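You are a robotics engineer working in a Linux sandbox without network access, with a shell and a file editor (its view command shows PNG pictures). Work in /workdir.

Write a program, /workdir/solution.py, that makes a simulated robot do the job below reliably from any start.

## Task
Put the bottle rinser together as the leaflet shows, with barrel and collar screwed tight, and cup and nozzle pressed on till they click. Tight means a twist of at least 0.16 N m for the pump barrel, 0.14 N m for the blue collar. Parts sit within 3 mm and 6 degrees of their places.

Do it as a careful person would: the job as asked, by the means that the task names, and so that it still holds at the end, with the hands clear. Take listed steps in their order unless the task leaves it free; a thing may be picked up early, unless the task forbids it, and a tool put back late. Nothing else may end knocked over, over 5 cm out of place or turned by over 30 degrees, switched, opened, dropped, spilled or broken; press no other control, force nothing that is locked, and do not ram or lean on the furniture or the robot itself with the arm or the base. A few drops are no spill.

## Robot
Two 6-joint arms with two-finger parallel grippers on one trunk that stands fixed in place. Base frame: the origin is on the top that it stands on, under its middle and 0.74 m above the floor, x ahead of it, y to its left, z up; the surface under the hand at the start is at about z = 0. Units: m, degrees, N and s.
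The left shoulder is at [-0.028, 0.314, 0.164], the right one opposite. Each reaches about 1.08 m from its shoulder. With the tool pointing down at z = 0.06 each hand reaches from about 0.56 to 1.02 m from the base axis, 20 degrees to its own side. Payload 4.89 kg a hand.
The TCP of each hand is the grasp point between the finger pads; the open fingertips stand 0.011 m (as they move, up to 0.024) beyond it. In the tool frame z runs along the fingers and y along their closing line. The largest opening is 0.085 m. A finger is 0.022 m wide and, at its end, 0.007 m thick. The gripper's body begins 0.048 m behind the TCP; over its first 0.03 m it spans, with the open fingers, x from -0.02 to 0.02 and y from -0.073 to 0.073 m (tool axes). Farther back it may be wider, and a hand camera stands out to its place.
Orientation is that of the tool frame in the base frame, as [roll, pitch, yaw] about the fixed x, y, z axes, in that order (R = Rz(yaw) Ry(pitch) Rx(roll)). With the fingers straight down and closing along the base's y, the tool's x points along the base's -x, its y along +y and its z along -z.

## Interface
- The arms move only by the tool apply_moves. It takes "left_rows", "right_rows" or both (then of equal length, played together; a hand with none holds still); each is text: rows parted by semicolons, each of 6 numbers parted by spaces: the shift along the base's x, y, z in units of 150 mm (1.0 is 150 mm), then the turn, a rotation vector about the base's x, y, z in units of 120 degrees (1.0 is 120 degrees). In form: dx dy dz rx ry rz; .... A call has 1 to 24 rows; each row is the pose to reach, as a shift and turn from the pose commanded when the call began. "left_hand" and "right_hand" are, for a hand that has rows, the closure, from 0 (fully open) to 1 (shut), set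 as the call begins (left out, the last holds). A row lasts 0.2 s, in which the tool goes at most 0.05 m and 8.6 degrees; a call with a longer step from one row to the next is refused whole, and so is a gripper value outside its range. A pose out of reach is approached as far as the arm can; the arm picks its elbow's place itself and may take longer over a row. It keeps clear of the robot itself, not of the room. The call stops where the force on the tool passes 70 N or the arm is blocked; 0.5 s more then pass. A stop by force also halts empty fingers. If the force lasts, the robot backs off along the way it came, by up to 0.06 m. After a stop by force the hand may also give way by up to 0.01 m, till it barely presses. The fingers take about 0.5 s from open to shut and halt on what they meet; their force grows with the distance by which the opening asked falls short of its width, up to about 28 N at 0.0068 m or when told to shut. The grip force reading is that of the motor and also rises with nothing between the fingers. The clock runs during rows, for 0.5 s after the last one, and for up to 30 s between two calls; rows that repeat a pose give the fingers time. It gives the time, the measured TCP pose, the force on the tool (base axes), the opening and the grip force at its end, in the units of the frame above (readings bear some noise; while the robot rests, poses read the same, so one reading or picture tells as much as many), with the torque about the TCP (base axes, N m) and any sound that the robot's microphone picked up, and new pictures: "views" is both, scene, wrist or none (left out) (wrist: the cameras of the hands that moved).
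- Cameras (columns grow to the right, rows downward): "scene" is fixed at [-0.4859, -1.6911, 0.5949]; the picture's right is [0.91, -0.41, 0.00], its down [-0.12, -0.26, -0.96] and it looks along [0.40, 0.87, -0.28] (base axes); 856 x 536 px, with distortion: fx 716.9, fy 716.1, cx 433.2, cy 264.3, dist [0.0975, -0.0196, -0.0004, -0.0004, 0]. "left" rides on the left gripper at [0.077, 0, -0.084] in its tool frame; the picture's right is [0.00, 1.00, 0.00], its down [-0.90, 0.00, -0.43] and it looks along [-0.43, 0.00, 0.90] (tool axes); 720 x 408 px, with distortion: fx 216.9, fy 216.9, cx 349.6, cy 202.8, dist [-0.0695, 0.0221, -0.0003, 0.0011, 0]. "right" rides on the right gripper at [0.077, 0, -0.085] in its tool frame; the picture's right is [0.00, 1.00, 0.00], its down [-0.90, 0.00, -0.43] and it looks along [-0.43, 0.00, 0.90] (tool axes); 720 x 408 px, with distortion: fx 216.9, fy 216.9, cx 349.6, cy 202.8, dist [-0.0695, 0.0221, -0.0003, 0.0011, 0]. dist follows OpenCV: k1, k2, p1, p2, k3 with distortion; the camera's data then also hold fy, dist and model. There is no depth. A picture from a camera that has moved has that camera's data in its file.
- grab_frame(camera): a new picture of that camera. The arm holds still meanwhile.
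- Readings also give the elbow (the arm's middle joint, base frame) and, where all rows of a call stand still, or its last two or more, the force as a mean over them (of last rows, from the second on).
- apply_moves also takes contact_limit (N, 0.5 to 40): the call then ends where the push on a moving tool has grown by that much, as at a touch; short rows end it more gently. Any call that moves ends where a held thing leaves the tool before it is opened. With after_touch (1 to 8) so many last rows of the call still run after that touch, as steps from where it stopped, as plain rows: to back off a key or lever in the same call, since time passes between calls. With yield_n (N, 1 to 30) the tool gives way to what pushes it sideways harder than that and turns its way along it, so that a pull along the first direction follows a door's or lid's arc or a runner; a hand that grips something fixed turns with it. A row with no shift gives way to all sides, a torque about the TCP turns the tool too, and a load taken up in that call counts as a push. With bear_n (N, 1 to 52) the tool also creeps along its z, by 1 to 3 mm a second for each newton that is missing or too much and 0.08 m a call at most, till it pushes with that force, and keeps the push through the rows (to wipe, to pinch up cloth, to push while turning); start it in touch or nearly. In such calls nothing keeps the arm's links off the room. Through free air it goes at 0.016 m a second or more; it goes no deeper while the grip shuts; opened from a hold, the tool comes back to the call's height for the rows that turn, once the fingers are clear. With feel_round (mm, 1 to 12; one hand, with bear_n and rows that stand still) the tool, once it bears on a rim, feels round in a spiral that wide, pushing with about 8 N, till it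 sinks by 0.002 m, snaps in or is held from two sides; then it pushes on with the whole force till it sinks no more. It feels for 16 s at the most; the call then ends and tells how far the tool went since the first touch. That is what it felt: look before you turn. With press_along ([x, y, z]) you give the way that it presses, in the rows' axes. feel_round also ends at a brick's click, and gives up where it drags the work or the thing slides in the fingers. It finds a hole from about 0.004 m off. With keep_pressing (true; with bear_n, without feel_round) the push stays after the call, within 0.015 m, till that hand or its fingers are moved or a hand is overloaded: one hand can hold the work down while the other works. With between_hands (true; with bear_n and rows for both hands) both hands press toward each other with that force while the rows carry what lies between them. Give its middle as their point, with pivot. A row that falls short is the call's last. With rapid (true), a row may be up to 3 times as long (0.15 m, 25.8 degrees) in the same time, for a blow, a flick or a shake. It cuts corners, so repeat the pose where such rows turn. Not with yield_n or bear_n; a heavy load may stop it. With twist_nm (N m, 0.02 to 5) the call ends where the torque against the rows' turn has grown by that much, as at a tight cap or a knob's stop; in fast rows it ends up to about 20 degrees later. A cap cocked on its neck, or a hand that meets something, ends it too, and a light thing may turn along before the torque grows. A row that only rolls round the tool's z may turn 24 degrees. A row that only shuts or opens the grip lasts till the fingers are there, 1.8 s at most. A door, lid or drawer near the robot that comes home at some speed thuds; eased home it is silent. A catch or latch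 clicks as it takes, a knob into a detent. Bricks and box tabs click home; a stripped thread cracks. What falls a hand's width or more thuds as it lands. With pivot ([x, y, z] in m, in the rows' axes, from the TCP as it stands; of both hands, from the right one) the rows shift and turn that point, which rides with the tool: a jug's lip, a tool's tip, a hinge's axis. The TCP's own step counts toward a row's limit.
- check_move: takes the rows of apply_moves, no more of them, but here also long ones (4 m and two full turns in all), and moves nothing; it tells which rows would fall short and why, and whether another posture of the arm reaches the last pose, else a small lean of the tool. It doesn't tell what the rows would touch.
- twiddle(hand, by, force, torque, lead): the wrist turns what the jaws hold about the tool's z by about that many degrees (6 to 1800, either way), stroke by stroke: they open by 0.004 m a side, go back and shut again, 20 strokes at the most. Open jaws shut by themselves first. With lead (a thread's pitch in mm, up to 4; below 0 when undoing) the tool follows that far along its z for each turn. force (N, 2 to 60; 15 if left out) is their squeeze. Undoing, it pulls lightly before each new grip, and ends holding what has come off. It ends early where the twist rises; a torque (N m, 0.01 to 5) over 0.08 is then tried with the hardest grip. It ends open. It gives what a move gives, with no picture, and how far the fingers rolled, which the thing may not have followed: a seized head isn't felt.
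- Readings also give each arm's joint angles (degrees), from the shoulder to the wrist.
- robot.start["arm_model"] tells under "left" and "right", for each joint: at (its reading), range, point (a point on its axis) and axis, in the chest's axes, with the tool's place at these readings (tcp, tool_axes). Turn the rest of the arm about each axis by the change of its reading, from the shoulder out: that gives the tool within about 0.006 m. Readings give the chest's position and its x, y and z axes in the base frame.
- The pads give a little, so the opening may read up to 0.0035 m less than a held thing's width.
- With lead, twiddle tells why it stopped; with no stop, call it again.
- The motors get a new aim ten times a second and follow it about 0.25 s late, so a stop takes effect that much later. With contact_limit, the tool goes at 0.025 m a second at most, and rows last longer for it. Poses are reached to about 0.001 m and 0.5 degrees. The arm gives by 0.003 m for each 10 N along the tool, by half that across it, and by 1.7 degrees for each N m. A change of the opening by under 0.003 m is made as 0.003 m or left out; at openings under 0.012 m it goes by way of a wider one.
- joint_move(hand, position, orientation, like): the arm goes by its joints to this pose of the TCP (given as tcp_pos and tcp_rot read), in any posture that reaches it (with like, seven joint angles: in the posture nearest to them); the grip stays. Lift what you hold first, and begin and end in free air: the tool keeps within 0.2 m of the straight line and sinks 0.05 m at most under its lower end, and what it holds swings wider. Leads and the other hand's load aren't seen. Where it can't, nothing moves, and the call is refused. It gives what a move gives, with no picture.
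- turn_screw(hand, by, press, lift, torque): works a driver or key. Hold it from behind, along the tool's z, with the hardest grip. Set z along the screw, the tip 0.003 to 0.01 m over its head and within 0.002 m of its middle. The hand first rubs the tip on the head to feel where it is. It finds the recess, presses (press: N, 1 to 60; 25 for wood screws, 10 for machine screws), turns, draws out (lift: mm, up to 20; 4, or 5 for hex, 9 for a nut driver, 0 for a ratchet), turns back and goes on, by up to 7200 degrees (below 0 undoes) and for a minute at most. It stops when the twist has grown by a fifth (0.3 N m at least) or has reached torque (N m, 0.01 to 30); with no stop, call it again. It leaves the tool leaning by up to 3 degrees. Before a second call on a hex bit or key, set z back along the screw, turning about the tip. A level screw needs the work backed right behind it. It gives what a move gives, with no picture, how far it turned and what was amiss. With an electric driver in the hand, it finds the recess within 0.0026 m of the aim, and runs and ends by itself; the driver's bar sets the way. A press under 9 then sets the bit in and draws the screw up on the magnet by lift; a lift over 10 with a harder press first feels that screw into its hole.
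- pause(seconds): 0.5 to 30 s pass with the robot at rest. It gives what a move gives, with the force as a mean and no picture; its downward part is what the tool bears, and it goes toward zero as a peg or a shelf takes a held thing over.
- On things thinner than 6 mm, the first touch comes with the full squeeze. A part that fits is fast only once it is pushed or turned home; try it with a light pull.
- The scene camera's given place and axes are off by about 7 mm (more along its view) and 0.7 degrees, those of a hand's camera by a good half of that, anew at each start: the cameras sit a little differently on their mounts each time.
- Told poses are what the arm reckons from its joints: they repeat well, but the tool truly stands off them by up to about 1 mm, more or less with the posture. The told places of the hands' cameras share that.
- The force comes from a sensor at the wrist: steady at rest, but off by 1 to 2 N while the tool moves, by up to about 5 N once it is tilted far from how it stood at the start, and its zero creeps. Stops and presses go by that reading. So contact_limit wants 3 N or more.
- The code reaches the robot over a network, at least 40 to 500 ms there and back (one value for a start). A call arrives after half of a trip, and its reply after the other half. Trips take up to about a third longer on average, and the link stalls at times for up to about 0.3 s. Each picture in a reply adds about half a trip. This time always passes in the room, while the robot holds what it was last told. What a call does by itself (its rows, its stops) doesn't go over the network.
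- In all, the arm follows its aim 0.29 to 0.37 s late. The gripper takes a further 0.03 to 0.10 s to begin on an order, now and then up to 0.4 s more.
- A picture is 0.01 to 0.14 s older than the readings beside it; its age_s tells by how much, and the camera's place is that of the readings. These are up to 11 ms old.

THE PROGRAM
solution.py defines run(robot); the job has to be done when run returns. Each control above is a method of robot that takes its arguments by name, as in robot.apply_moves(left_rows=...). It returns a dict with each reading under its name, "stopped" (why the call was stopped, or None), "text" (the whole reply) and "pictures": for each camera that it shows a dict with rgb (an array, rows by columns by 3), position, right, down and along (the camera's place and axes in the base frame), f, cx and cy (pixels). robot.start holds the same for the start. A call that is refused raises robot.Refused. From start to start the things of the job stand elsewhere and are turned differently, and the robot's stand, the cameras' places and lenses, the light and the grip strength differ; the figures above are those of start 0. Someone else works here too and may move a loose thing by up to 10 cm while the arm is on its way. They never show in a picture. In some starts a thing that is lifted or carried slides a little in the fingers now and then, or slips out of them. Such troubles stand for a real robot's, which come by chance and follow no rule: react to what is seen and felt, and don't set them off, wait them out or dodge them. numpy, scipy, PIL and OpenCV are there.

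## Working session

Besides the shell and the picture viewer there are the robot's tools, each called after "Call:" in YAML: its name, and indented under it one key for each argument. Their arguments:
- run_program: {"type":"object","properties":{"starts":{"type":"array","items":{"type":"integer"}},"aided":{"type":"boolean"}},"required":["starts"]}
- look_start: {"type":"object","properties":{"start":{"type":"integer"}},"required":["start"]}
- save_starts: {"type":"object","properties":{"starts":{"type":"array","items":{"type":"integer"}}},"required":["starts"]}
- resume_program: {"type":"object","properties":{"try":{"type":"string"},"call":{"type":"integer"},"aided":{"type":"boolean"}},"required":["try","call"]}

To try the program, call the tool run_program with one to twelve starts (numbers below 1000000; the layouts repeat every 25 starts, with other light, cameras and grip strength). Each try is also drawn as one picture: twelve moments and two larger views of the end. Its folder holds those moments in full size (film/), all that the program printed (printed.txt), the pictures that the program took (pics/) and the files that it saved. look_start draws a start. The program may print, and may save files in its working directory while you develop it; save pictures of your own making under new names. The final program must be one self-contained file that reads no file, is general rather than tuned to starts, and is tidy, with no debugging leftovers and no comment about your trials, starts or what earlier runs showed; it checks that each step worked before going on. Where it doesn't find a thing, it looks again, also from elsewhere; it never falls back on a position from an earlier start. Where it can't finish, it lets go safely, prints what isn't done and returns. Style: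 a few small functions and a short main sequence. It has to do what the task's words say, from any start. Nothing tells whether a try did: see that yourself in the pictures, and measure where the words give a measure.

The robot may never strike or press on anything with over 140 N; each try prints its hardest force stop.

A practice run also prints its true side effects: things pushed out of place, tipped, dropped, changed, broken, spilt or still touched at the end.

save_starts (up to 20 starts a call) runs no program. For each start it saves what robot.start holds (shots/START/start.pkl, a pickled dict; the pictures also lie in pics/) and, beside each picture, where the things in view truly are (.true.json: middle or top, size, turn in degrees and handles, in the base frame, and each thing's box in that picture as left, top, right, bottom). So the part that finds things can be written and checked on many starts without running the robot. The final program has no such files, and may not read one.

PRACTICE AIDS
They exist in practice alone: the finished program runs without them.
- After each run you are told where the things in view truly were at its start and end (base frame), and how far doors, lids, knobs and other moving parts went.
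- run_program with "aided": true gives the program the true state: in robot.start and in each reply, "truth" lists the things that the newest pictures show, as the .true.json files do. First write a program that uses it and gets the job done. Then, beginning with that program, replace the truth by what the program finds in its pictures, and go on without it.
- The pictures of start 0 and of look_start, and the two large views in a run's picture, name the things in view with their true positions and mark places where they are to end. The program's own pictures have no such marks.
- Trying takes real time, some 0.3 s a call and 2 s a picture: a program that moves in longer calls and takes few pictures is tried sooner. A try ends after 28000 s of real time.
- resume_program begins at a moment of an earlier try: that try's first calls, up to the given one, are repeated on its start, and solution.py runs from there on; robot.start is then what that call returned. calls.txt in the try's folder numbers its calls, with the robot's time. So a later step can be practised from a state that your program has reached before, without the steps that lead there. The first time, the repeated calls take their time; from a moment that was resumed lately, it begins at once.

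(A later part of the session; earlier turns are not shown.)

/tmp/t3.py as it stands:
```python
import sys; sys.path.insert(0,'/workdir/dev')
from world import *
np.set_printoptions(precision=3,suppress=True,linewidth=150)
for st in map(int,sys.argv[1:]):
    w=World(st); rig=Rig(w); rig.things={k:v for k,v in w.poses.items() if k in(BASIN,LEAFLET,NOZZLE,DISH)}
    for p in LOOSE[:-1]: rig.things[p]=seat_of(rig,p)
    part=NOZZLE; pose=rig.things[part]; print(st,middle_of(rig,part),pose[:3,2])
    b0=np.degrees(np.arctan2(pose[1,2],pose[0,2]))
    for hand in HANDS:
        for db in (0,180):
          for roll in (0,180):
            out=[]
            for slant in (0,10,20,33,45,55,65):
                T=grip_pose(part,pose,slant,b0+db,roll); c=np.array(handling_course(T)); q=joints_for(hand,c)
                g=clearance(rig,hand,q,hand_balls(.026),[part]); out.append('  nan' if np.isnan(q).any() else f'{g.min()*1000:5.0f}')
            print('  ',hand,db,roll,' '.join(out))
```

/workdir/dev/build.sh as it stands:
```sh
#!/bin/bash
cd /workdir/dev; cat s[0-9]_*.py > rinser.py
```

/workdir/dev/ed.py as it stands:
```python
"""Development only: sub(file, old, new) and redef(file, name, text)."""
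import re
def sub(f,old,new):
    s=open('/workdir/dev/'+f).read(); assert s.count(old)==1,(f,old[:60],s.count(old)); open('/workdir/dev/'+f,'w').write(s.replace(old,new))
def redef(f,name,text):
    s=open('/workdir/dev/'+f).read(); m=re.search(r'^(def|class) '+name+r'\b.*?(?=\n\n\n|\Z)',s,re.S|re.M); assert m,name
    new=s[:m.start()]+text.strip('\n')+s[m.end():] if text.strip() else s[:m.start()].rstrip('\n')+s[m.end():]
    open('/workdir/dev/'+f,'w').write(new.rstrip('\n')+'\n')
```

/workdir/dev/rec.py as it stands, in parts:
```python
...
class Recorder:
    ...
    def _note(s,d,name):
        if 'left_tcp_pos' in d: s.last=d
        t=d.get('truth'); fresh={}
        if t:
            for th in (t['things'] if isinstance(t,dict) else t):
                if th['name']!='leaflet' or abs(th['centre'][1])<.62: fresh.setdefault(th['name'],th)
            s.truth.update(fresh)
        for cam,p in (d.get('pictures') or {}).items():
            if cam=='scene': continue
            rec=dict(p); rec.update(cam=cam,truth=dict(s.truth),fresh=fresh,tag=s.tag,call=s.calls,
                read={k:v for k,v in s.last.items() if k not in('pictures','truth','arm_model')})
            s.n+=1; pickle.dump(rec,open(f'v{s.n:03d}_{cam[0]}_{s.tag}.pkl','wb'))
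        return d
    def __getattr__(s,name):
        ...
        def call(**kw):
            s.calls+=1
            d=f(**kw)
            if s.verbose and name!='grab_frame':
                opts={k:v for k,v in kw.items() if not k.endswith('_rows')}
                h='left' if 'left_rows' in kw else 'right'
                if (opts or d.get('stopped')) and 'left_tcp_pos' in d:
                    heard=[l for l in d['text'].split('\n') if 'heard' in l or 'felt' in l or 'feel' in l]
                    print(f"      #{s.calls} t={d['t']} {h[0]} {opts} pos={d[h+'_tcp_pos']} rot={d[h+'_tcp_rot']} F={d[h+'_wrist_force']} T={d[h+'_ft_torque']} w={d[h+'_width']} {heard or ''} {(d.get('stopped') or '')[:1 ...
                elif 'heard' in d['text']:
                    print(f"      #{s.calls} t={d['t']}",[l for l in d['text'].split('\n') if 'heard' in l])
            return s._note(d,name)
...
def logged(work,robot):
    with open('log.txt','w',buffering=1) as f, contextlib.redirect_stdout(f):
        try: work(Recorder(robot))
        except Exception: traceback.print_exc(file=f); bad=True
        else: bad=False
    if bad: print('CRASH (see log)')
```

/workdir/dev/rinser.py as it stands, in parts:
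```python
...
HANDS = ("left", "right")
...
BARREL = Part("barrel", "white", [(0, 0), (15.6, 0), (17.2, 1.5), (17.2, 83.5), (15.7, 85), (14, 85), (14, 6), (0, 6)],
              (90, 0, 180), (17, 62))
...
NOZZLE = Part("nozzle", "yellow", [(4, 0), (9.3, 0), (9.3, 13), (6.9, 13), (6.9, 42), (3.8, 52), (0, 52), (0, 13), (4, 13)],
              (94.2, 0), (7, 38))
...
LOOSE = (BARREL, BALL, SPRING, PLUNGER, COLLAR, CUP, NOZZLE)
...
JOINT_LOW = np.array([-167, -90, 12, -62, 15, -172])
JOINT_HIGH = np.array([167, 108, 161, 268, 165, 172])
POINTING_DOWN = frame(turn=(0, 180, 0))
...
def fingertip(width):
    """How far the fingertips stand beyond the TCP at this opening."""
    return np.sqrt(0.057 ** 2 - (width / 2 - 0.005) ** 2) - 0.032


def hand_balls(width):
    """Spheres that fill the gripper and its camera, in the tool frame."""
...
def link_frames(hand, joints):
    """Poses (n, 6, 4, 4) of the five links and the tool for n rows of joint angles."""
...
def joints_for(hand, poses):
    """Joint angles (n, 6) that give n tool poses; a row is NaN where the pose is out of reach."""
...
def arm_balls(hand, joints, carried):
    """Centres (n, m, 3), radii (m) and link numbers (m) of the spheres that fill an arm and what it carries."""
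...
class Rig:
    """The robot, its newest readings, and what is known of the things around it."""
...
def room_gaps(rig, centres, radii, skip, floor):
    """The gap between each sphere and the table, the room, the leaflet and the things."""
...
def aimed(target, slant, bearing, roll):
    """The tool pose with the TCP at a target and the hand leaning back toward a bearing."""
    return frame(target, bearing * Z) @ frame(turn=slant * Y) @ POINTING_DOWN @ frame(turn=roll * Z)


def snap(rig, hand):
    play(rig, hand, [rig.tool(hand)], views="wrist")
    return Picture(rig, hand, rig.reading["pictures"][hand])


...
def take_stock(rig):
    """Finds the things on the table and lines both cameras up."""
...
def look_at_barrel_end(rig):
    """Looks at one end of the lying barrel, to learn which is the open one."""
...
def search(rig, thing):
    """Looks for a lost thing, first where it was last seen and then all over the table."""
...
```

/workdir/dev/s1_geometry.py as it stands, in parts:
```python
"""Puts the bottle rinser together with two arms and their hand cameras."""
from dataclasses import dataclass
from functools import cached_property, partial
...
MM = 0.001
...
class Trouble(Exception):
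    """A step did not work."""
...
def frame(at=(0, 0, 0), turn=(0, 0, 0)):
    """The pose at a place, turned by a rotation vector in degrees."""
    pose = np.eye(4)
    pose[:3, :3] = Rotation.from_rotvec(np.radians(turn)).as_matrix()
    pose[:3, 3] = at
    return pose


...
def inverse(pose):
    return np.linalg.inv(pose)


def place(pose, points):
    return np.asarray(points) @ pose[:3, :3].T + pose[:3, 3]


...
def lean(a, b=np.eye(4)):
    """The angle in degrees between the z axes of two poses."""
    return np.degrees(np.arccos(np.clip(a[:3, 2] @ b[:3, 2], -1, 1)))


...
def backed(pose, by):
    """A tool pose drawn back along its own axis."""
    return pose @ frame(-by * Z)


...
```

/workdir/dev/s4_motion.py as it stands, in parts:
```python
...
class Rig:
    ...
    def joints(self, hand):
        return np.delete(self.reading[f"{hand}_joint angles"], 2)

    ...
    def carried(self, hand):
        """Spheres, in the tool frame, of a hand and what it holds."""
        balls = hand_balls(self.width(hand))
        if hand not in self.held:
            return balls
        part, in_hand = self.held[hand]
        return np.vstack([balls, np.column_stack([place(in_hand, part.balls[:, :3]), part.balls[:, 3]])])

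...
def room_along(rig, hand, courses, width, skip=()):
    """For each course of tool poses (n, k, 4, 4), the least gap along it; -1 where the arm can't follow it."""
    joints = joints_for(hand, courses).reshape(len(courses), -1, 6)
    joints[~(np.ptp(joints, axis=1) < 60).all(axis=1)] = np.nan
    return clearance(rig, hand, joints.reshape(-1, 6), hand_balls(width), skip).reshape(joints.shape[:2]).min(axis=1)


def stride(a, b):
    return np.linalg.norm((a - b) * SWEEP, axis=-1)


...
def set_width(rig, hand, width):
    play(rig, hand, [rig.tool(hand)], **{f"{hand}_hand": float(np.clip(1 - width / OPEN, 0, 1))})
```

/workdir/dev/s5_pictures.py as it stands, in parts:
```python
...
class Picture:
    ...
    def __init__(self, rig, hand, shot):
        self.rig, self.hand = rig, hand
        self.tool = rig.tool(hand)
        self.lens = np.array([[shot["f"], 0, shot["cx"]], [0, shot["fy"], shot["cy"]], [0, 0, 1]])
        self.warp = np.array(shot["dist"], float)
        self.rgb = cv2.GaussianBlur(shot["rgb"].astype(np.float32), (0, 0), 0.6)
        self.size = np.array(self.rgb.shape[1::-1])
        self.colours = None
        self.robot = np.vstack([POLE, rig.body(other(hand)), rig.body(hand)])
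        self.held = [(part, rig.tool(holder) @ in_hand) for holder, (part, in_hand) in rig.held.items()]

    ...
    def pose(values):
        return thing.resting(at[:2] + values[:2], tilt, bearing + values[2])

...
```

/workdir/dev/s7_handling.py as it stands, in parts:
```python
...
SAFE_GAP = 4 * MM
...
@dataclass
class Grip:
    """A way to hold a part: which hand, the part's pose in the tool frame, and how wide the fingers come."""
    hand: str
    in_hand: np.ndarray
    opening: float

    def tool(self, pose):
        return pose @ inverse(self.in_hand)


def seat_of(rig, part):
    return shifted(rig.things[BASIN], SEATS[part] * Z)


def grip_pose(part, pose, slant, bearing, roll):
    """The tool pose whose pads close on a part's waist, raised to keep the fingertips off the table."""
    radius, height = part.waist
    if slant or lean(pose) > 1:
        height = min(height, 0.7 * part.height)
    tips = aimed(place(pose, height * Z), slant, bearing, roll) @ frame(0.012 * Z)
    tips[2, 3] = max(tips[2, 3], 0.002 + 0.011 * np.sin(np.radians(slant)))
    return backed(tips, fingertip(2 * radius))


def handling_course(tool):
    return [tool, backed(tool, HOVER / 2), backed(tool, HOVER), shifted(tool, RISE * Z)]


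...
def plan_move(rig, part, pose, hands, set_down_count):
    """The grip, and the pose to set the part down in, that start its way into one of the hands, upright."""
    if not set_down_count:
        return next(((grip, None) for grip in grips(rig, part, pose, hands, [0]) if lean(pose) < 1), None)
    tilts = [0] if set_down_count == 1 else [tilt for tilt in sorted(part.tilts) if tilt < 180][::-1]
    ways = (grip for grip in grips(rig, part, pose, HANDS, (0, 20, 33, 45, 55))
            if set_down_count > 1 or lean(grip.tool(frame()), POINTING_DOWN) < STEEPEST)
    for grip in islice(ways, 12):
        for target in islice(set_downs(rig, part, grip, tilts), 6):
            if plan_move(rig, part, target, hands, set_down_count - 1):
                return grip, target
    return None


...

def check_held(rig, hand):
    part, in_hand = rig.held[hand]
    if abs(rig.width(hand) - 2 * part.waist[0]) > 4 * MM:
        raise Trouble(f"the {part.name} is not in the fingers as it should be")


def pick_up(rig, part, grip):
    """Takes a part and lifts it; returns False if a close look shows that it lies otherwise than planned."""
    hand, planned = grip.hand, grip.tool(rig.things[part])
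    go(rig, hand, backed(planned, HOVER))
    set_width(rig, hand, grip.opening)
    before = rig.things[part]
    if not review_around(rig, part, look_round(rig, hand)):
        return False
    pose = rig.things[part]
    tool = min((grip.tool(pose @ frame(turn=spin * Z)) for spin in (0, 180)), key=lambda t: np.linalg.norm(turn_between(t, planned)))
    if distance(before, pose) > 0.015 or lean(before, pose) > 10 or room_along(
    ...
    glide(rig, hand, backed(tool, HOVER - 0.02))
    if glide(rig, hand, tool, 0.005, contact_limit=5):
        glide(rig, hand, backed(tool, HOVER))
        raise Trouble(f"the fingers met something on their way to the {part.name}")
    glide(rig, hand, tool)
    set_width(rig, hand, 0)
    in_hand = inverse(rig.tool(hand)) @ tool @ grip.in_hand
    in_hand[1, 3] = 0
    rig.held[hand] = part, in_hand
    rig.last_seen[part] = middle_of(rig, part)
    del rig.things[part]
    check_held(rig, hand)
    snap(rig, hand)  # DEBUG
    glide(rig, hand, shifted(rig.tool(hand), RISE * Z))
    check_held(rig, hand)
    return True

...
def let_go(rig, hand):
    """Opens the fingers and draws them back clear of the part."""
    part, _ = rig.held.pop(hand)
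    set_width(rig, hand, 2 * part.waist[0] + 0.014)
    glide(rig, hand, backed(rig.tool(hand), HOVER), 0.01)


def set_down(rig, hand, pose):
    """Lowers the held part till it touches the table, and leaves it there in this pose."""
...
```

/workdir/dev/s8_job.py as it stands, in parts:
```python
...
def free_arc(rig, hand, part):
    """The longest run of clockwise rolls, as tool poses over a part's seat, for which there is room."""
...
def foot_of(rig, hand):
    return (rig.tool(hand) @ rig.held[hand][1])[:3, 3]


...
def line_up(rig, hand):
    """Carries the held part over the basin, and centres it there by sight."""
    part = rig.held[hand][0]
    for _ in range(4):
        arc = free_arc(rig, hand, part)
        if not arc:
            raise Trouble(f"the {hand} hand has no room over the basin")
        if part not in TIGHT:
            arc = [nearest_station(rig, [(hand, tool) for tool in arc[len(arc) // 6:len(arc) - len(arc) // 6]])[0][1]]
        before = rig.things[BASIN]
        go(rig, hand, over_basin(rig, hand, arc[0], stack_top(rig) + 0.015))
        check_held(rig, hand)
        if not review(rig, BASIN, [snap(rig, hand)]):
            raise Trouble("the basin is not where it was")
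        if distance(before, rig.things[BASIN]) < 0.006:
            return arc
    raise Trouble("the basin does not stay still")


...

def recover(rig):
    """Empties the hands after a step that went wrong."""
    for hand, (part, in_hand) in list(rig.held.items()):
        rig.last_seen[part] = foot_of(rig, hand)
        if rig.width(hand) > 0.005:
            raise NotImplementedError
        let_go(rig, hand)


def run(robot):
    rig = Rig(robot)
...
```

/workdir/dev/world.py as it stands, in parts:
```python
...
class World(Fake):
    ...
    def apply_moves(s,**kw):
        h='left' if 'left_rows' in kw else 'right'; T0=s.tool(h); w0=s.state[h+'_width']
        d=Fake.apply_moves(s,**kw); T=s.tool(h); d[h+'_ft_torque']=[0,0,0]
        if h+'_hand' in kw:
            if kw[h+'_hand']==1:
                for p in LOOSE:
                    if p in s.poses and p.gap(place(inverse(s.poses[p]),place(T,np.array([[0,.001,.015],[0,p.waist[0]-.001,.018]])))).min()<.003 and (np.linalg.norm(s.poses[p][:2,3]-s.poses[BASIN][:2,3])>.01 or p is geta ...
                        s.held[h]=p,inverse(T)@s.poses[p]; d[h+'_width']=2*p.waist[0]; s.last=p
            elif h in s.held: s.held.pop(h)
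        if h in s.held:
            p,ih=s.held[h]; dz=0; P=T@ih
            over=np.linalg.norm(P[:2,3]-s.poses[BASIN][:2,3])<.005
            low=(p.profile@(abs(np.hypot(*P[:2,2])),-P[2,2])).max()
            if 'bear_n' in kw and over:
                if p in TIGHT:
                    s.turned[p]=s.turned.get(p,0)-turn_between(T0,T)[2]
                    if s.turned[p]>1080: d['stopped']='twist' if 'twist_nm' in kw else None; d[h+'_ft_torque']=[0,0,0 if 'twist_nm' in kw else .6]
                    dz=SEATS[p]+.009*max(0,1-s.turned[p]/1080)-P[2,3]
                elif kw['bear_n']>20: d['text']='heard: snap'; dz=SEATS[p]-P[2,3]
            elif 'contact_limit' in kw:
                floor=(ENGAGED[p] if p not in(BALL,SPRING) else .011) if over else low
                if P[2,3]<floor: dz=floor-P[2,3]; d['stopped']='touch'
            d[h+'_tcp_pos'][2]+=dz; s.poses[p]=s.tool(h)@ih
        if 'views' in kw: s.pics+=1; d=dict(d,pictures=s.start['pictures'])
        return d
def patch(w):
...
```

```bash
cd /workdir/dev; export OMP_NUM_THREADS=1; python - <<'EOF'
from ed import *
redef('s7_handling.py','Grip','''
class Grip:
    """A way to hold a part: the hand, the part's pose in the tool frame, and the fingers' gap on it and around it."""
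    hand: str
    part: Part
    in_hand: np.ndarray
    width: float
    opening: float

    def tool(self, pose):
        return pose @ inverse(self.in_hand)
''')
redef('s7_handling.py','grip_pose','''
def grip_pose(part, pose, slant, bearing, roll):
    """The tool pose whose pads close on a part's waist, or on its ends, with the fingertips off the table."""
    radius, height = (part.height / 2,) * 2 if roll % 180 else part.waist
    if slant or lean(pose) > 1:
        height = min(height, 0.7 * part.height)
    tips = aimed(place(pose, height * Z), slant, bearing, roll) @ frame(0.012 * Z)
    tips[2, 3] = max(tips[2, 3], 0.002 + 0.011 * np.sin(np.radians(slant)))
    return backed(tips, fingertip(2 * radius))
''')
redef('s7_handling.py','grips','''
def grips(rig, part, pose, hands, slants, endwise=False):
    """The ways to take a part that rests at this pose, the roomiest first."""
    lying = np.hypot(*pose[:2, 2]) > 0.1
    bearings = np.degrees(np.arctan2(pose[1, 2], pose[0, 2])) + 90 * endwise + np.arange(0, 360, 180 if lying else 15)
    tools = [grip_pose(part, pose, slant, bearing, roll + 90 * endwise)
             for slant, bearing in product(slants, bearings) for roll in ((0, 180) if slant else (0,))]
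    courses, found = np.array([handling_course(tool) for tool in tools]), []
    width = part.height if endwise else 2 * part.waist[0]
    for hand, slack in product(hands, (0.024, 0.012)):
        fingers = hand_balls(width + slack)
        for tool, gap in zip(tools, room_along(rig, hand, courses, width + slack, skip=[part])):
            if gap > SAFE_GAP and (part.gap(place(inverse(pose) @ tool, fingers[:, :3])) > fingers[:, 3] + 2 * MM).all():
                merit = min(gap, 0.02) + slack / 4 - 0.002 * stride(joints_for(hand, tool)[0], rig.joints(hand))
                found.append((merit, Grip(hand, part, inverse(tool) @ pose, width, width + slack)))
    if not found and lying and not endwise and part.height < 0.06:
        return grips(rig, part, pose, hands, slants, endwise=True)
    return [grip for _, grip in sorted(found, key=lambda pair: -pair[0])]
''')
sub('s7_handling.py','''return next(((grip, None) for grip in grips(rig, part, pose, hands, [0]) if lean(pose) < 1), None)''',
'''return next(((grip, None) for grip in grips(rig, part, pose, hands, [0])), None) if lean(pose) < 1 else None''')
redef('s7_handling.py','check_held','''
def check_held(rig, hand):
    grip = rig.held[hand]
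    if abs(rig.width(hand) - grip.width) > 4 * MM:
        raise Trouble(f"the {grip.part.name} is not in the fingers as it should be")
''')
sub('s7_handling.py','rig.held[hand] = part, in_hand','rig.held[hand] = replace(grip, in_hand=in_hand)')
sub('s1_geometry.py','import dataclass','import dataclass, replace')
sub('s7_handling.py','''    part, _ = rig.held.pop(hand)
    set_width(rig, hand, 2 * part.waist[0] + 0.014)''','''    set_width(rig, hand, rig.held.pop(hand).width + 0.012)''')
sub('s7_handling.py','''    part, in_hand = rig.held[hand]
    tool = pose @ inverse(in_hand)''','''    part, tool = rig.held[hand].part, rig.held[hand].tool(pose)''')
sub('s4_motion.py','''        part, in_hand = self.held[hand]
        return np.vstack([balls, np.column_stack([place(in_hand, part.balls[:, :3]), part.balls[:, 3]])])''','''        grip = self.held[hand]
        return np.vstack([balls, np.column_stack([place(grip.in_hand, grip.part.balls[:, :3]), grip.part.balls[:, 3]])])''')
sub('s5_pictures.py','[(part, rig.tool(holder) @ in_hand) for holder, (part, in_hand) in rig.held.items()]','[(grip.part, rig.tool(grip.hand) @ grip.in_hand) for grip in rig.held.values()]')
s=open('s8_job.py').read().replace('rig.held[hand][0]','rig.held[hand].part').replace('rig.held[hand][1]','rig.held[hand].in_hand')
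open('s8_job.py','w').write(s)
redef('s8_job.py','recover','''
def recover(rig):
    """Empties the hands after a step that went wrong."""
    for hand, grip in list(rig.held.items()):
        rig.last_seen[grip.part] = foot_of(rig, hand)
        snap(rig, hand)  # DEBUG
        if rig.width(hand) > 0.005:
            raise NotImplementedError
        let_go(rig, hand)
''')
sub('world.py',"if p in s.poses and p.gap(place(inverse(s.poses[p]),place(T,np.array([[0,.001,.015],[0,p.waist[0]-.001,.018]])))).min()<.003","if p in s.poses and p.gap(place(inverse(s.poses[p]),place(T,np.array([[0,.001,.015],[0,p.waist[0]-.001,.018],[0,0,.008]])))).min()<.004")
sub('world.py',"d[h+'_width']=2*p.waist[0];","d[h+'_width']=p.height if abs(s.held[h][1][1,2])>.9 else 2*p.waist[0];")
EOF
./build.sh; (timeout 500 python world.py q 0 11 17 > /tmp/a.txt &  timeout 500 python world.py q 19 23 1 > /tmp/b.txt; wait); cat /tmp/a.txt /tmp/b.txt | cut -c1-170 | uniq -c; grep "move" /tmp/dry0.txt; grep "move no" /tmp/dry11.txt
```

```text
      1 0 sim 677.4 calls 302 pics 64 cpu 15 moves 9
      5    Trying again: no hand can get at the nozzle.
      1    Stopped: the nozzle could not be fitted. Not fitted: nozzle.
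      1 11 sim 574.9 calls 267 pics 58 cpu 4 moves 8
      1    Trying again: the nozzle is not in the fingers as it should be.
      1      File "/workdir/dev/rinser.py", line 1334, in run
      1      File "/workdir/dev/rinser.py", line 1303, in fit_part
      1      File "/workdir/dev/rinser.py", line 1172, in fetch
      1      File "/workdir/dev/rinser.py", line 1127, in pick_up
      1      File "/workdir/dev/rinser.py", line 1100, in check_held
      1      File "/workdir/dev/world.py", line 54, in <module>
      1      File "/workdir/dev/rinser.py", line 1338, in run
      1      File "/workdir/dev/rinser.py", line 1322, in recover
      1        raise NotImplementedError
      1    NotImplementedError
      1 17 sim 758.1 calls 359 pics 77 cpu 6 moves 12
      1 19 sim 641.6 calls 298 pics 64 cpu 12 moves 9
      1 23 sim 706.0 calls 324 pics 69 cpu 7 moves 10
      1 1 sim 673.1 calls 317 pics 69 cpu 4 moves 10
move barrel left ['left', 'right'] slant 45 0.058 (array([ 0.258, -0.063,  0.017]), 90)
move barrel left ['left', 'right'] slant 33 0.058 (array([ 0.225, -0.09 ,  0.   ]), 0)
move barrel left ['left', 'right'] slant 0 0.058 None
move ball left ['left', 'right'] slant 0 0.04 None
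move spring left ['left', 'right'] slant 0 0.048 None
move plunger left ['left', 'right'] slant 55 0.036000000000000004 (array([ 0.225, -0.055,  0.   ]), 0)
move plunger left ['left', 'right'] slant 0 0.036000000000000004 None
move collar right ['left', 'right'] slant 0 0.0694 None
move cup left ['left', 'right'] slant 0 0.07400000000000001 None
move nozzle left ['left', 'right'] slant 20 0.064 (array([ 0.535, -0.064,  0.01 ]), 94)
```

```bash
cd /workdir/dev; export OMP_NUM_THREADS=1; sed -i 's/for db in (0,180)/for db in (90,270)/; s/for roll in (0,180)/for roll in (90,270)/; s/hand_balls(.026)/hand_balls(.064)/; s/(0,10,20,33,45,55,65)/(0,10,20,26,33,39,45,50,55,60,65)/' /tmp/t3.py; python /tmp/t3.py 0 11; python - <<'EOF'
from world import *
np.set_printoptions(precision=3,suppress=True,linewidth=150)
w=World(0); pose=w.poses[NOZZLE]; b0=np.degrees(np.arctan2(pose[1,2],pose[0,2]))
M.JOINT_LOW[:]=-400; M.JOINT_HIGH[:]=400
for slant in (10,20,33,45,55):
    T=grip_pose(NOZZLE,pose,slant,b0+90,90); print(slant,T[:3,2],joints_for('right',np.array(handling_course(T))).round()[[0,2]])
print(w.start['arm_model']['right'])
EOF
```

```text
0 [-0.054 -0.462  0.008] [ 0.341  0.937 -0.073]
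   left 90 90   -64   -59   -49   -50   -52   -52   -66   nan   nan   nan   nan
   left 90 270   -64   -59   -49   -50   -52   -52   -66   -59   -63   -66   -66
   left 270 90   -64   nan   nan   nan   nan   nan   nan   nan   nan   nan   nan
   left 270 270   -64   nan   nan   nan   nan   nan   nan   nan   nan   nan   nan
   right 90 90   nan   nan   nan   -32   -22   -16    -8   -10   -16   -23   -29
   right 90 270   nan   nan   nan   -32   -22   -16    -8   -10   -16   -23   -29
   right 270 90   nan   nan   nan   nan   nan   nan   nan   nan   nan   nan   nan
   right 270 270   nan   nan   nan   nan   nan   nan   nan   nan   nan   nan   nan
11 [ 0.152 -0.335  0.008] [ 0.572 -0.817 -0.073]
   left 90 90   -18    -7     5     8     5    -0    -5   -13   -29   -39   -44
   left 90 270   -18    -7     5   nan   nan   nan   nan   nan   nan   nan   nan
   left 270 90   -18   -39   -56   -66   -86   -93   -94   nan   nan   nan   nan
   left 270 270   -18   -39   -56   -66   -86   -93   -94   nan   nan   nan   nan
   right 90 90   nan   nan   nan    -1     5    -0    -5   -10   -20   -30   -29
   right 90 270   nan   nan   nan    -1     5    -0    -5   -10   -20   -30   -29
   right 270 90   nan   nan   nan   nan   nan   nan   nan   nan   nan   nan   nan
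   right 270 270   nan   nan   nan   nan   nan   nan   nan   nan   nan   nan   nan
10 [ 0.163 -0.059 -0.985] [[132. -74. 164.  82.  95.  62.]
 [135. -65. 153.  78.  94.  66.]]
20 [ 0.321 -0.117 -0.94 ] [[140. -45. 162.  98.  97.  71.]
 [143. -44. 150.  87.  96.  74.]]
33 [ 0.512 -0.186 -0.839] [[145. -22. 157. 102.  98.  78.]
 [148. -23. 145.  89.  97.  80.]]
45 [ 0.664 -0.242 -0.707] [[148.  -7. 152. 100.  99.  81.]
 [150.  -7. 139.  88.  97.  83.]]
55 [ 0.77  -0.28  -0.574] [[149.   4. 147.  97.  99.  84.]
 [151.   5. 135.  85.  97.  85.]]
{'at': [-45.84, -20.81, 0.0, 108.5, 87.79, 89.98, -45.81], 'range': [[-170.0, 170.0], [-95.0, 112.0], [0.0, 0.0], [2.0, 164.0], [-66.0, 273.0], [-170.0, 170.0], [-175.0, 175.0]], 'point': [[0.06, -0.42, 0.0], [0.159, -0.3239, 0.0], [0.159, -0.3239, 0.0], [-0.0402, -0.3068, 0.3973], [0.2327, -0.5878, 0.4131], [0.3238, -0.4993, 0.4131], [0.3936, -0.5711, 0.3133]], 'axis': [[0.0, 0.0, 1.0], [0.7173, 0.6967, 0.0], [0.0, 0.0, 0.0], [0.7173, 0.6967, 0.0], [-0.7173, -0.6967, 0.0], [-0.6967, 0.7173, -0.0017], [0.0014, -0.001, -1.0]], 'slides': [False, False, False, False, False, False, False], 'tcp': [0.3938, -0.5713, 0.1712], 'tool_axes': [[-1.0, 0.0005, -0.0014], [0.0005, 1.0, -0.001], [0.0014, -0.001, -1.0]]}
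```

```bash
cd /workdir/dev; export OMP_NUM_THREADS=1; cat > /tmp/t4.py <<'EOF'
import sys; sys.path.insert(0,'/workdir/dev')
from world import *
np.set_printoptions(precision=3,suppress=True,linewidth=150)
w=World(0); pose=w.poses[NOZZLE]; b0=np.degrees(np.arctan2(pose[1,2],pose[0,2])); rig=Rig(w); rig.things=w.poses
for slant in (33,45,55,65):
  for roll in (90,270):
    T=grip_pose(NOZZLE,pose,slant,b0+90,roll)
    for k,q in enumerate(joints_for('right',np.array(handling_course(T)))):
        c,r,l=arm_balls('right',q,hand_balls(.064)); c=c[0]; D=cdist(c,c)-r[:,None]-r; out=[]
        for link,first in((0,2),(1,3),(2,5)):
            a=np.flatnonzero(l==link); b=np.flatnonzero(l>=first); d=D[np.ix_(a,b)]; i,j=np.unravel_index(d.argmin(),d.shape)
            if d.min()<.006: out.append((link,int(i),int(l[b[j]]),place(inverse(link_frames('right',q)[0,l[b[j]]]),c[b[j]]).round(3).tolist(),round(d.min()*1000)))
        g=room_gaps(rig,c[None,l>0],r[l>0],[NOZZLE],1).min()
        if k in(0,3): print(slant,roll,k,out,round(g*1000))
EOF
python /tmp/t4.py
```

```text
33 90 0 [(1, 1, 5, [0.0, -0.058, -0.081], 1)] 5
33 90 3 [(1, 1, 5, [0.0, -0.056, -0.034], -22)] 18
33 270 0 [(1, 1, 5, [0.0, 0.058, -0.081], 1)] 5
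33 270 3 [(1, 1, 5, [0.0, 0.056, -0.034], -22)] 18
45 90 0 [] -5
45 90 3 [(1, 1, 5, [0.0, -0.056, -0.034], -8)] 45
45 270 0 [] -5
45 270 3 [(1, 1, 5, [0.0, 0.056, -0.034], -8)] 45
55 90 0 [] -16
55 90 3 [(1, 1, 5, [0.0, -0.056, -0.034], 4)] 34
55 270 0 [] -16
55 270 3 [(1, 1, 5, [0.0, 0.056, -0.034], 4)] 34
65 90 0 [] -29
65 90 3 [] 21
65 270 0 [] -29
65 270 3 [] 21
```

View /workdir/start0/pics/000_scene.png

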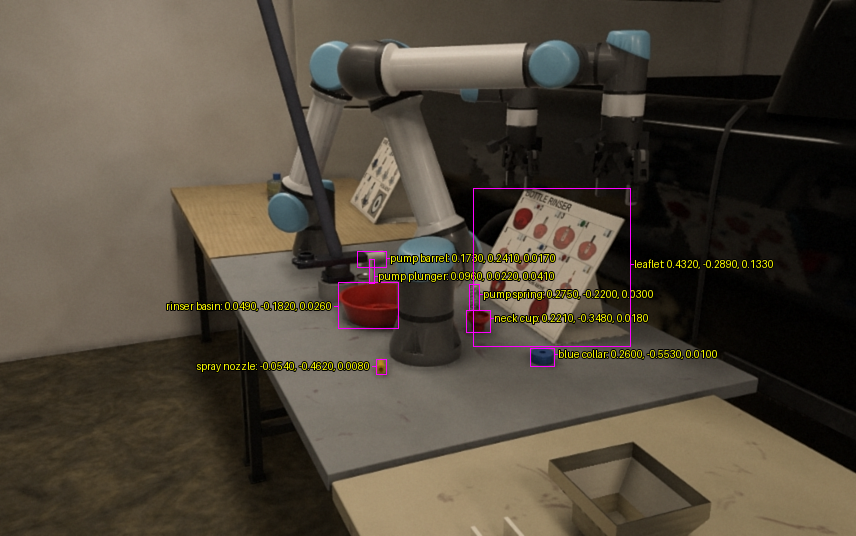

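```bash
cd /workdir/dev; export OMP_NUM_THREADS=1; cat >> /tmp/t4.py <<'EOF'
T=grip_pose(NOZZLE,pose,45,b0+90,90); q=joints_for('right',T)
c,r,l=arm_balls('right',q,hand_balls(.064)); g=room_gaps(rig,c,r,[NOZZLE],1)[0]; g[l==0]=1
for k in np.argsort(g)[:3]: print(l[k],c[0,k],r[k],g[k])
EOF
python /tmp/t4.py | tail -3
```

```text
5 [-0.1   -0.445  0.006] 0.0115 -0.005405170364647747
5 [-0.12  -0.438  0.009] 0.013 -0.004076743239901566
5 [-0.11  -0.442  0.014] 0.015 -0.0011269957715957304
```

```bash
cd /workdir/dev; export OMP_NUM_THREADS=1; python - <<'EOF'
from ed import *
sub('s7_handling.py','def grip_pose(part, pose, slant, bearing, roll):','def grip_pose(part, pose, slant, bearing, roll, endwise=False):')
sub('s7_handling.py','* 2 if roll % 180 else part.waist','* 2 if endwise else part.waist')
sub('s7_handling.py','bearing, roll + 90 * endwise)','bearing, roll, endwise)')
EOF
./build.sh; sed -i 's/for roll in (90,270)/for roll in (0,180)/; s/b0+db,roll)/b0+db,roll,True)/' /tmp/t3.py; python /tmp/t3.py 0 11 | grep -v "nan   nan   nan   nan   nan   nan   nan   nan   nan   nan"; (timeout 500 python world.py q 0  > /tmp/a.txt &  timeout 500 python world.py q 11 > /tmp/b.txt; wait); cat /tmp/a.txt /tmp/b.txt | cut -c1-170 | uniq -c; grep "move no" /tmp/dry0.txt; grep "move no" /tmp/dry11.txt
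```

```text
0 [-0.054 -0.462  0.008] [ 0.341  0.937 -0.073]
   left 90 0   -64   -59   -49   -50   -52   -52   -66   -59   -63   -66   -66
   left 90 180   -64   -59   -49   -50   -52   -52   -66   -59   -63   -66   -66
   right 90 0   nan   nan   nan   -42   -26   -11     4    11    12     3    -6
   right 90 180   nan   nan   nan   -23    -7     6   nan   nan   nan   nan   nan
11 [ 0.152 -0.335  0.008] [ 0.572 -0.817 -0.073]
   left 90 0   -41   -23    -3    10    16     5    -5   -13   -29   -39   -44
   left 90 180    -8     9    25    24    13     5   -10   -22   -29   -39   -44
   left 270 0    -8   -37   -65   -77   -86   -93   -94   nan   nan   nan   nan
   left 270 180   -41   -66   -66   -70   -86   -93   -94   nan   nan   nan   nan
   right 90 0   nan   nan   nan   -11     6    21    20    -1   -20   -30   -28
   right 90 180   nan   nan   nan     9    13     7   -10   -22   -20   -30   nan
      1 0 sim 684.4 calls 304 pics 64 cpu 113 moves 14
      5    Trying again: the right arm finds no free way.
      1    Stopped: the nozzle could not be fitted. Not fitted: nozzle.
      1 11 sim 677.9 calls 321 pics 70 cpu 4 moves 11
move nozzle right ['left', 'right'] slant 55 0.07600000000000001 (array([ 0.205, -0.038,  0.01 ]), 94)
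move nozzle right ['left', 'right'] slant 55 0.07600000000000001 (array([ 0.205, -0.038,  0.01 ]), 94)
move nozzle right ['left', 'right'] slant 55 0.07600000000000001 (array([ 0.205, -0.038,  0.01 ]), 94)
move nozzle right ['left', 'right'] slant 55 0.07600000000000001 (array([ 0.205, -0.038,  0.01 ]), 94)
move nozzle right ['left', 'right'] slant 55 0.07600000000000001 (array([ 0.205, -0.038,  0.01 ]), 94)
move nozzle right ['left', 'right'] slant 45 0.07600000000000001 (array([ 0.52 , -0.107,  0.01 ]), 94)
move nozzle right ['left', 'right'] slant 33 0.038 (array([ 0.54, -0.09,  0.  ]), 0)
move nozzle right ['left', 'right'] slant 33 0.038 (array([ 0.54, -0.09,  0.  ]), 0)
move nozzle right ['left', 'right'] slant 0 0.038 None
```

```bash
cd /workdir/dev; export OMP_NUM_THREADS=1; python - <<'EOF'
from ed import *
redef('s7_handling.py','fetch','''
def stand_ready(rig, part):
    """Stands a part where a hand that can work over the basin can take it from above; returns that grip."""
    for _ in range(8):
        if part not in rig.things:
            search(rig, part)
        if part is BARREL and 45 < lean(rig.things[part]) < 135:
            look_at_barrel_end(rig)
        hands = [hand for hand in HANDS if len(free_arc(rig, hand, part)) > 7]
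        moves = (plan_move(rig, part, rig.things[part], hands, count) for count in range(3))
        grip, target = next(filter(None, moves), (None, None))
        if grip is None:
            raise Trouble(f"no hand can get at the {part.name}")
        print('move', part.name, grip.hand, hands, 'slant', round(lean(grip.tool(rig.things[part]), POINTING_DOWN)), round(grip.opening, 3), None if target is None else (target[:3, 3].round(3), round(lean(target))))  # DEBUG
        if target is None:
            return grip
        if pick_up(rig, grip):
            set_down(rig, grip.hand, target)
    raise Trouble(f"the {part.name} could not be stood ready")


def fetch(rig, part):
    """Gets a part into a hand, upright and gripped from above; returns the hand."""
    for _ in range(4):
        grip = stand_ready(rig, part)
        if pick_up(rig, grip):
            return grip.hand
    raise Trouble(f"the {part.name} could not be got hold of")
''')
sub('s7_handling.py','def pick_up(rig, part, grip):','def pick_up(rig, grip):')
sub('s7_handling.py','    hand, planned = grip.hand, grip.tool(rig.things[part])','    hand, part, planned = grip.hand, grip.part, grip.tool(rig.things[grip.part])')
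redef('s8_job.py','run','''
def insist(rig, step, part):
    """Does a step with a part, and tries again when it goes wrong."""
    rig.robot.tag = part.name  # DEBUG
    for _ in range(4):
        try:
            return step(rig, part)
        except Trouble as trouble:
            print(f"Trying again: {trouble}.")
            recover(rig)
    return step(rig, part)


def run(robot):
    rig = Rig(robot)
    try:
        take_stock(rig)
        for part in LOOSE[::-1]:
            insist(rig, stand_ready, part)
        for part in LOOSE:
            insist(rig, fit_part, part)
        print("The rinser is put together.")
    except Trouble as trouble:
        print(f"Stopped: {trouble}. Not fitted: {', '.join(part.name for part in LOOSE if part not in rig.fitted)}.")
''')
EOF
./build.sh; (timeout 550 python world.py q $(seq 0 24) > /tmp/a.txt &  timeout 550 python world.py q $(seq 25 49) > /tmp/b.txt; wait); cat /tmp/a.txt /tmp/b.txt | cut -c1-170 | uniq -c | grep -B1 -E "Trying|Stopp|File|Error|fake|cpu [0-9][0-9]+" | grep -v '^--'; wc -l /tmp/a.txt /tmp/b.txt
```

```text
      1 0 sim 804.3 calls 369 pics 79 cpu 26 moves 20
      1 16 sim 641.4 calls 300 pics 64 cpu 5 moves 16
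      1 17 sim 748.9 calls 355 pics 76 cpu 13 moves 19
      1 20 sim 650.5 calls 299 pics 64 cpu 4 moves 16
      1 21 sim 695.0 calls 320 pics 68 cpu 21 moves 17
      1 22 sim 695.4 calls 322 pics 68 cpu 6 moves 17
      1 23 sim 703.3 calls 325 pics 69 cpu 10 moves 17
      7    fake: row out of reach
      1 24 sim 698.9 calls 321 pics 68 cpu 8 moves 17
      1 25 sim 754.0 calls 348 pics 74 cpu 25 moves 19
      1 41 sim 682.7 calls 321 pics 69 cpu 6 moves 17
      1 42 sim 707.4 calls 336 pics 71 cpu 12 moves 18
      1 45 sim 671.3 calls 303 pics 64 cpu 5 moves 16
      1 46 sim 702.8 calls 322 pics 68 cpu 21 moves 17
      1 47 sim 690.9 calls 321 pics 68 cpu 6 moves 17
      1 48 sim 745.0 calls 332 pics 69 cpu 10 moves 17
      7    fake: row out of reach
  32 /tmp/a.txt
  32 /tmp/b.txt
  64 total
```

```bash
cd /workdir/dev; export OMP_NUM_THREADS=1; python - <<'EOF'
from ed import *
sub('rec.py',"            s.n+=1;","""            rig=s.__dict__.get('rig')
            if rig: rec['state']=dict(things={k.name:v for k,v in rig.things.items()},held={h:(g.part.name,g.in_hand,g.width) for h,g in rig.held.items()},mounts=dict(rig.mounts),fitted=[p.name for p in rig.fitted])
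            if s.verbose: print(f'      [v{s.n+1:03d} #{s.calls}]')
            s.n+=1;""")
sub('rec.py',"if k not in('pictures','truth','arm_model')})","if k not in('pictures','truth','arm_model','text')})")
sub('rec.py',"opts={k:v for k,v in kw.items() if not k.endswith('_rows')}","opts={k:(round(v,3) if isinstance(v,float) else v) for k,v in kw.items() if not k.endswith('_rows') and k!='views'}")
EOF
cat > wrapper.py <<'EOF'
import sys
sys.path.insert(0,'/workdir/dev')
import rinser
from rec import logged
_init=rinser.Rig.__init__
def init(s,robot): _init(s,robot); robot.rig=s
rinser.Rig.__init__=init
def run(robot): logged(rinser.run,robot)
EOF
cp wrapper.py ../solution.py; mkdir -p /tmp/w; cd /tmp/w; python - <<'EOF'
import sys; sys.path.insert(0,'/workdir/dev')
import world, wrapper
w=world.World(5); world.patch(w); wrapper.run(w)
EOF
tail -5 log.txt; rm -f /tmp/w/*.pkl; df -h /workdir | tail -1; du -sh /workdir/runs
```

```text
press nozzle 25 True -0.0
      #299 t=646.3 l {'left_hand': 0.694} pos=[0.23999994999999996, 0.046999949999999985, 0.19096488429951888] rot=[-179.99997663817473, -2.5980128582376367e-05, 116.00001729912293] F=[0.0, 0.0, 0.0] T=[0, 0, 0] w=0.026000000000000002  
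      [v129 #301]
      [v130 #301]
The rinser is put together.
/dev/vda        252G  2.1G   80G   3% /
598M	/workdir/runs
```

Call:
run_program:
  starts: [51,54,55,60,62,64]
  aided: true

```text
start 51: the program ran to its end; ended at 1254 s after 477 calls; force stops 0; side effects: none; picture: runs/014_start51/film.png
truly, at the start (base frame, m): rinser basin middle [0.386, -0.066, 0.026], turned 178.0 degrees; valve ball middle [0.185, -0.08, 0.008], turned -160.0 degrees; pump spring middle [0.522, 0.227, 0.03], turned 178.0 degrees; pump plunger middle [0.219, 0.074, 0.041], turned 151.0 degrees; pump barrel middle [0.596, 0.082, 0.017], turned -90.0 degrees; blue collar middle [0.301, -0.351, 0.01], turned 51.0 degrees; neck cup middle [0.415, -0.235, 0.018], turned -14.0 degrees; spray nozzle middle [0.339, -0.47, 0.008], turned 93.0 degrees; leaflet middle [0.642, -0.339, 0.133], turned -92.0 degrees; little dish middle [0.31, 0.12, 0.004], turned -90.0 degrees
truly, at the end (base frame, m): rinser basin middle [0.388, -0.062, 0.026], turned -179.0 degrees; valve ball middle [0.388, -0.062, 0.019], turned -174.0 degrees; pump plunger middle [0.388, -0.062, 0.112], turned 118.0 degrees; pump barrel middle [0.388, -0.062, 0.048], turned 9.0 degrees; blue collar middle [0.388, -0.062, 0.086], turned -169.0 degrees; neck cup middle [0.388, -0.062, 0.144], turned 10.0 degrees; spray nozzle middle [0.388, -0.062, 0.166], turned -95.0 degrees; little dish middle [0.31, 0.12, 0.004], turned -90.0 degrees; leaflet middle [0.642, -0.339, 0.133], turned -92.0 degrees

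start 54: the program ran to its end; ended at 765 s after 341 calls; force stops 0; side effects: none; picture: runs/014_start54/film.png
truly, at the start (base frame, m): rinser basin middle [0.219, -0.138, 0.026], turned -107.0 degrees; valve ball middle [0.386, -0.018, 0.008], turned 60.0 degrees; pump spring middle [0.592, -0.029, 0.03], turned -21.0 degrees; pump plunger middle [0.276, 0.055, 0.041], turned 13.0 degrees; pump barrel middle [0.557, 0.135, 0.017], turned 144.0 degrees; blue collar middle [0.28, -0.458, 0.01], turned -15.0 degrees; neck cup middle [0.377, -0.303, 0.018], turned -175.0 degrees; spray nozzle middle [0.466, -0.362, 0.008], turned 110.0 degrees; leaflet middle [0.64, -0.369, 0.133], turned -98.0 degrees; little dish middle [0.31, 0.12, 0.004], turned -90.0 degrees
truly, at the end (base frame, m): rinser basin middle [0.221, -0.138, 0.026], turned -106.0 degrees; pump plunger middle [0.221, -0.137, 0.112], turned 0.0 degrees; pump barrel middle [0.221, -0.138, 0.048], turned -171.0 degrees; blue collar middle [0.221, -0.138, 0.086], turned 146.0 degrees; neck cup middle [0.221, -0.137, 0.144], turned -135.0 degrees; spray nozzle middle [0.221, -0.137, 0.166], turned 98.0 degrees; little dish middle [0.31, 0.12, 0.004], turned -90.0 degrees

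start 55: the program ran to its end; ended at 764 s after 333 calls; force stops 0; side effects: none; picture: runs/014_start55/film.png
truly, at the start (base frame, m): rinser basin middle [0.24, 0.047, 0.026], turned 38.0 degrees; valve ball middle [0.467, 0.23, 0.008], turned -7.0 degrees; pump spring middle [0.409, 0.324, 0.03], turned -160.0 degrees; pump plunger middle [0.537, 0.217, 0.041], turned 78.0 degrees; pump barrel middle [0.395, 0.388, 0.017], turned -49.0 degrees; blue collar middle [0.451, -0.051, 0.01], turned 85.0 degrees; neck cup middle [0.311, -0.141, 0.018], turned -165.0 degrees; spray nozzle middle [0.473, 0.058, 0.008], turned -86.0 degrees; leaflet middle [0.652, -0.096, 0.133], turned -96.0 degrees; little dish middle [0.31, 0.32, 0.004], turned -90.0 degrees
truly, at the end (base frame, m): rinser basin middle [0.243, 0.045, 0.026], turned 41.0 degrees; pump plunger middle [0.242, 0.045, 0.112], turned 47.0 degrees; pump barrel middle [0.243, 0.045, 0.048], turned -69.0 degrees; blue collar middle [0.243, 0.045, 0.086], turned -170.0 degrees; neck cup middle [0.242, 0.045, 0.144], turned -150.0 degrees; spray nozzle middle [0.242, 0.045, 0.166], turned 120.0 degrees; little dish middle [0.31, 0.32, 0.004], turned -90.0 degrees

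start 60: the program ran to its end; ended at 289 s after 114 calls; force stops 0; side effects: none; picture: runs/014_start60/film.png
truly, at the start (base frame, m): rinser basin middle [0.268, 0.133, 0.026], turned -27.0 degrees; valve ball middle [0.485, 0.274, 0.008], turned -108.0 degrees; pump spring middle [0.547, 0.328, 0.03], turned 113.0 degrees; pump plunger middle [0.315, 0.485, 0.041], turned 146.0 degrees; pump barrel middle [0.376, 0.337, 0.017], turned 109.0 degrees; blue collar middle [0.161, -0.044, 0.01], turned 67.0 degrees; neck cup middle [0.296, -0.199, 0.018], turned 56.0 degrees; spray nozzle middle [0.231, -0.088, 0.008], turned -100.0 degrees; leaflet middle [0.598, -0.093, 0.133], turned -93.0 degrees
truly, at the end (base frame, m): rinser basin middle [0.268, 0.133, 0.026], turned -27.0 degrees; valve ball middle [0.485, 0.274, 0.008], turned -108.0 degrees; pump spring middle [0.547, 0.328, 0.03], turned 113.0 degrees; pump plunger middle [0.315, 0.485, 0.041], turned 146.0 degrees; pump barrel middle [0.4, 0.365, 0.043], turned -81.0 degrees; blue collar middle [0.161, -0.044, 0.01], turned 67.0 degrees; little dish middle [0.26, 0.37, 0.004], turned -90.0 degrees

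start 62: the program ran to its end; ended at 263 s after 104 calls; force stops 0; side effects: none; picture: runs/014_start62/film.png
truly, at the start (base frame, m): rinser basin middle [0.225, -0.133, 0.026], turned 59.0 degrees; valve ball middle [0.448, 0.062, 0.008], turned 36.0 degrees; pump spring middle [0.216, 0.116, 0.03], turned 45.0 degrees; pump plunger middle [0.205, 0.197, 0.041], turned -128.0 degrees; pump barrel middle [0.47, -0.001, 0.017], turned 126.0 degrees; blue collar middle [0.336, -0.492, 0.01], turned 40.0 degrees; neck cup middle [0.331, -0.353, 0.018], turned -127.0 degrees; spray nozzle middle [0.421, -0.272, 0.008], turned 49.0 degrees; leaflet middle [0.61, -0.46, 0.133], turned -89.0 degrees; little dish middle [0.31, 0.12, 0.004], turned -90.0 degrees
truly, at the end (base frame, m):

start 64: the program ran to its end; ended at 825 s after 379 calls; force stops 0; side effects: none; picture: runs/014_start64/film.png
truly, at the start (base frame, m): rinser basin middle [0.212, 0.05, 0.026], turned -165.0 degrees; valve ball middle [0.362, 0.003, 0.008], turned -141.0 degrees; pump spring middle [0.412, 0.372, 0.03], turned 104.0 degrees; pump plunger middle [0.591, 0.105, 0.041], turned 106.0 degrees; pump barrel middle [0.555, 0.221, 0.017], turned 165.0 degrees; blue collar middle [0.339, -0.185, 0.01], turned -6.0 degrees; neck cup middle [0.221, -0.298, 0.018], turned -48.0 degrees; spray nozzle middle [0.416, -0.155, 0.008], turned -71.0 degrees; leaflet middle [0.628, -0.332, 0.133], turned -92.0 degrees
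truly, at the end (base frame, m): rinser basin middle [0.212, 0.046, 0.026], turned -166.0 degrees; pump barrel middle [0.212, 0.046, 0.048], turned 75.0 degrees; blue collar middle [0.212, 0.046, 0.086], turned 109.0 degrees; neck cup middle [0.212, 0.046, 0.144], turned -30.0 degrees; spray nozzle middle [0.212, 0.046, 0.166], turned -165.0 degrees; little dish middle [0.31, 0.22, 0.004], turned -90.0 degrees
```

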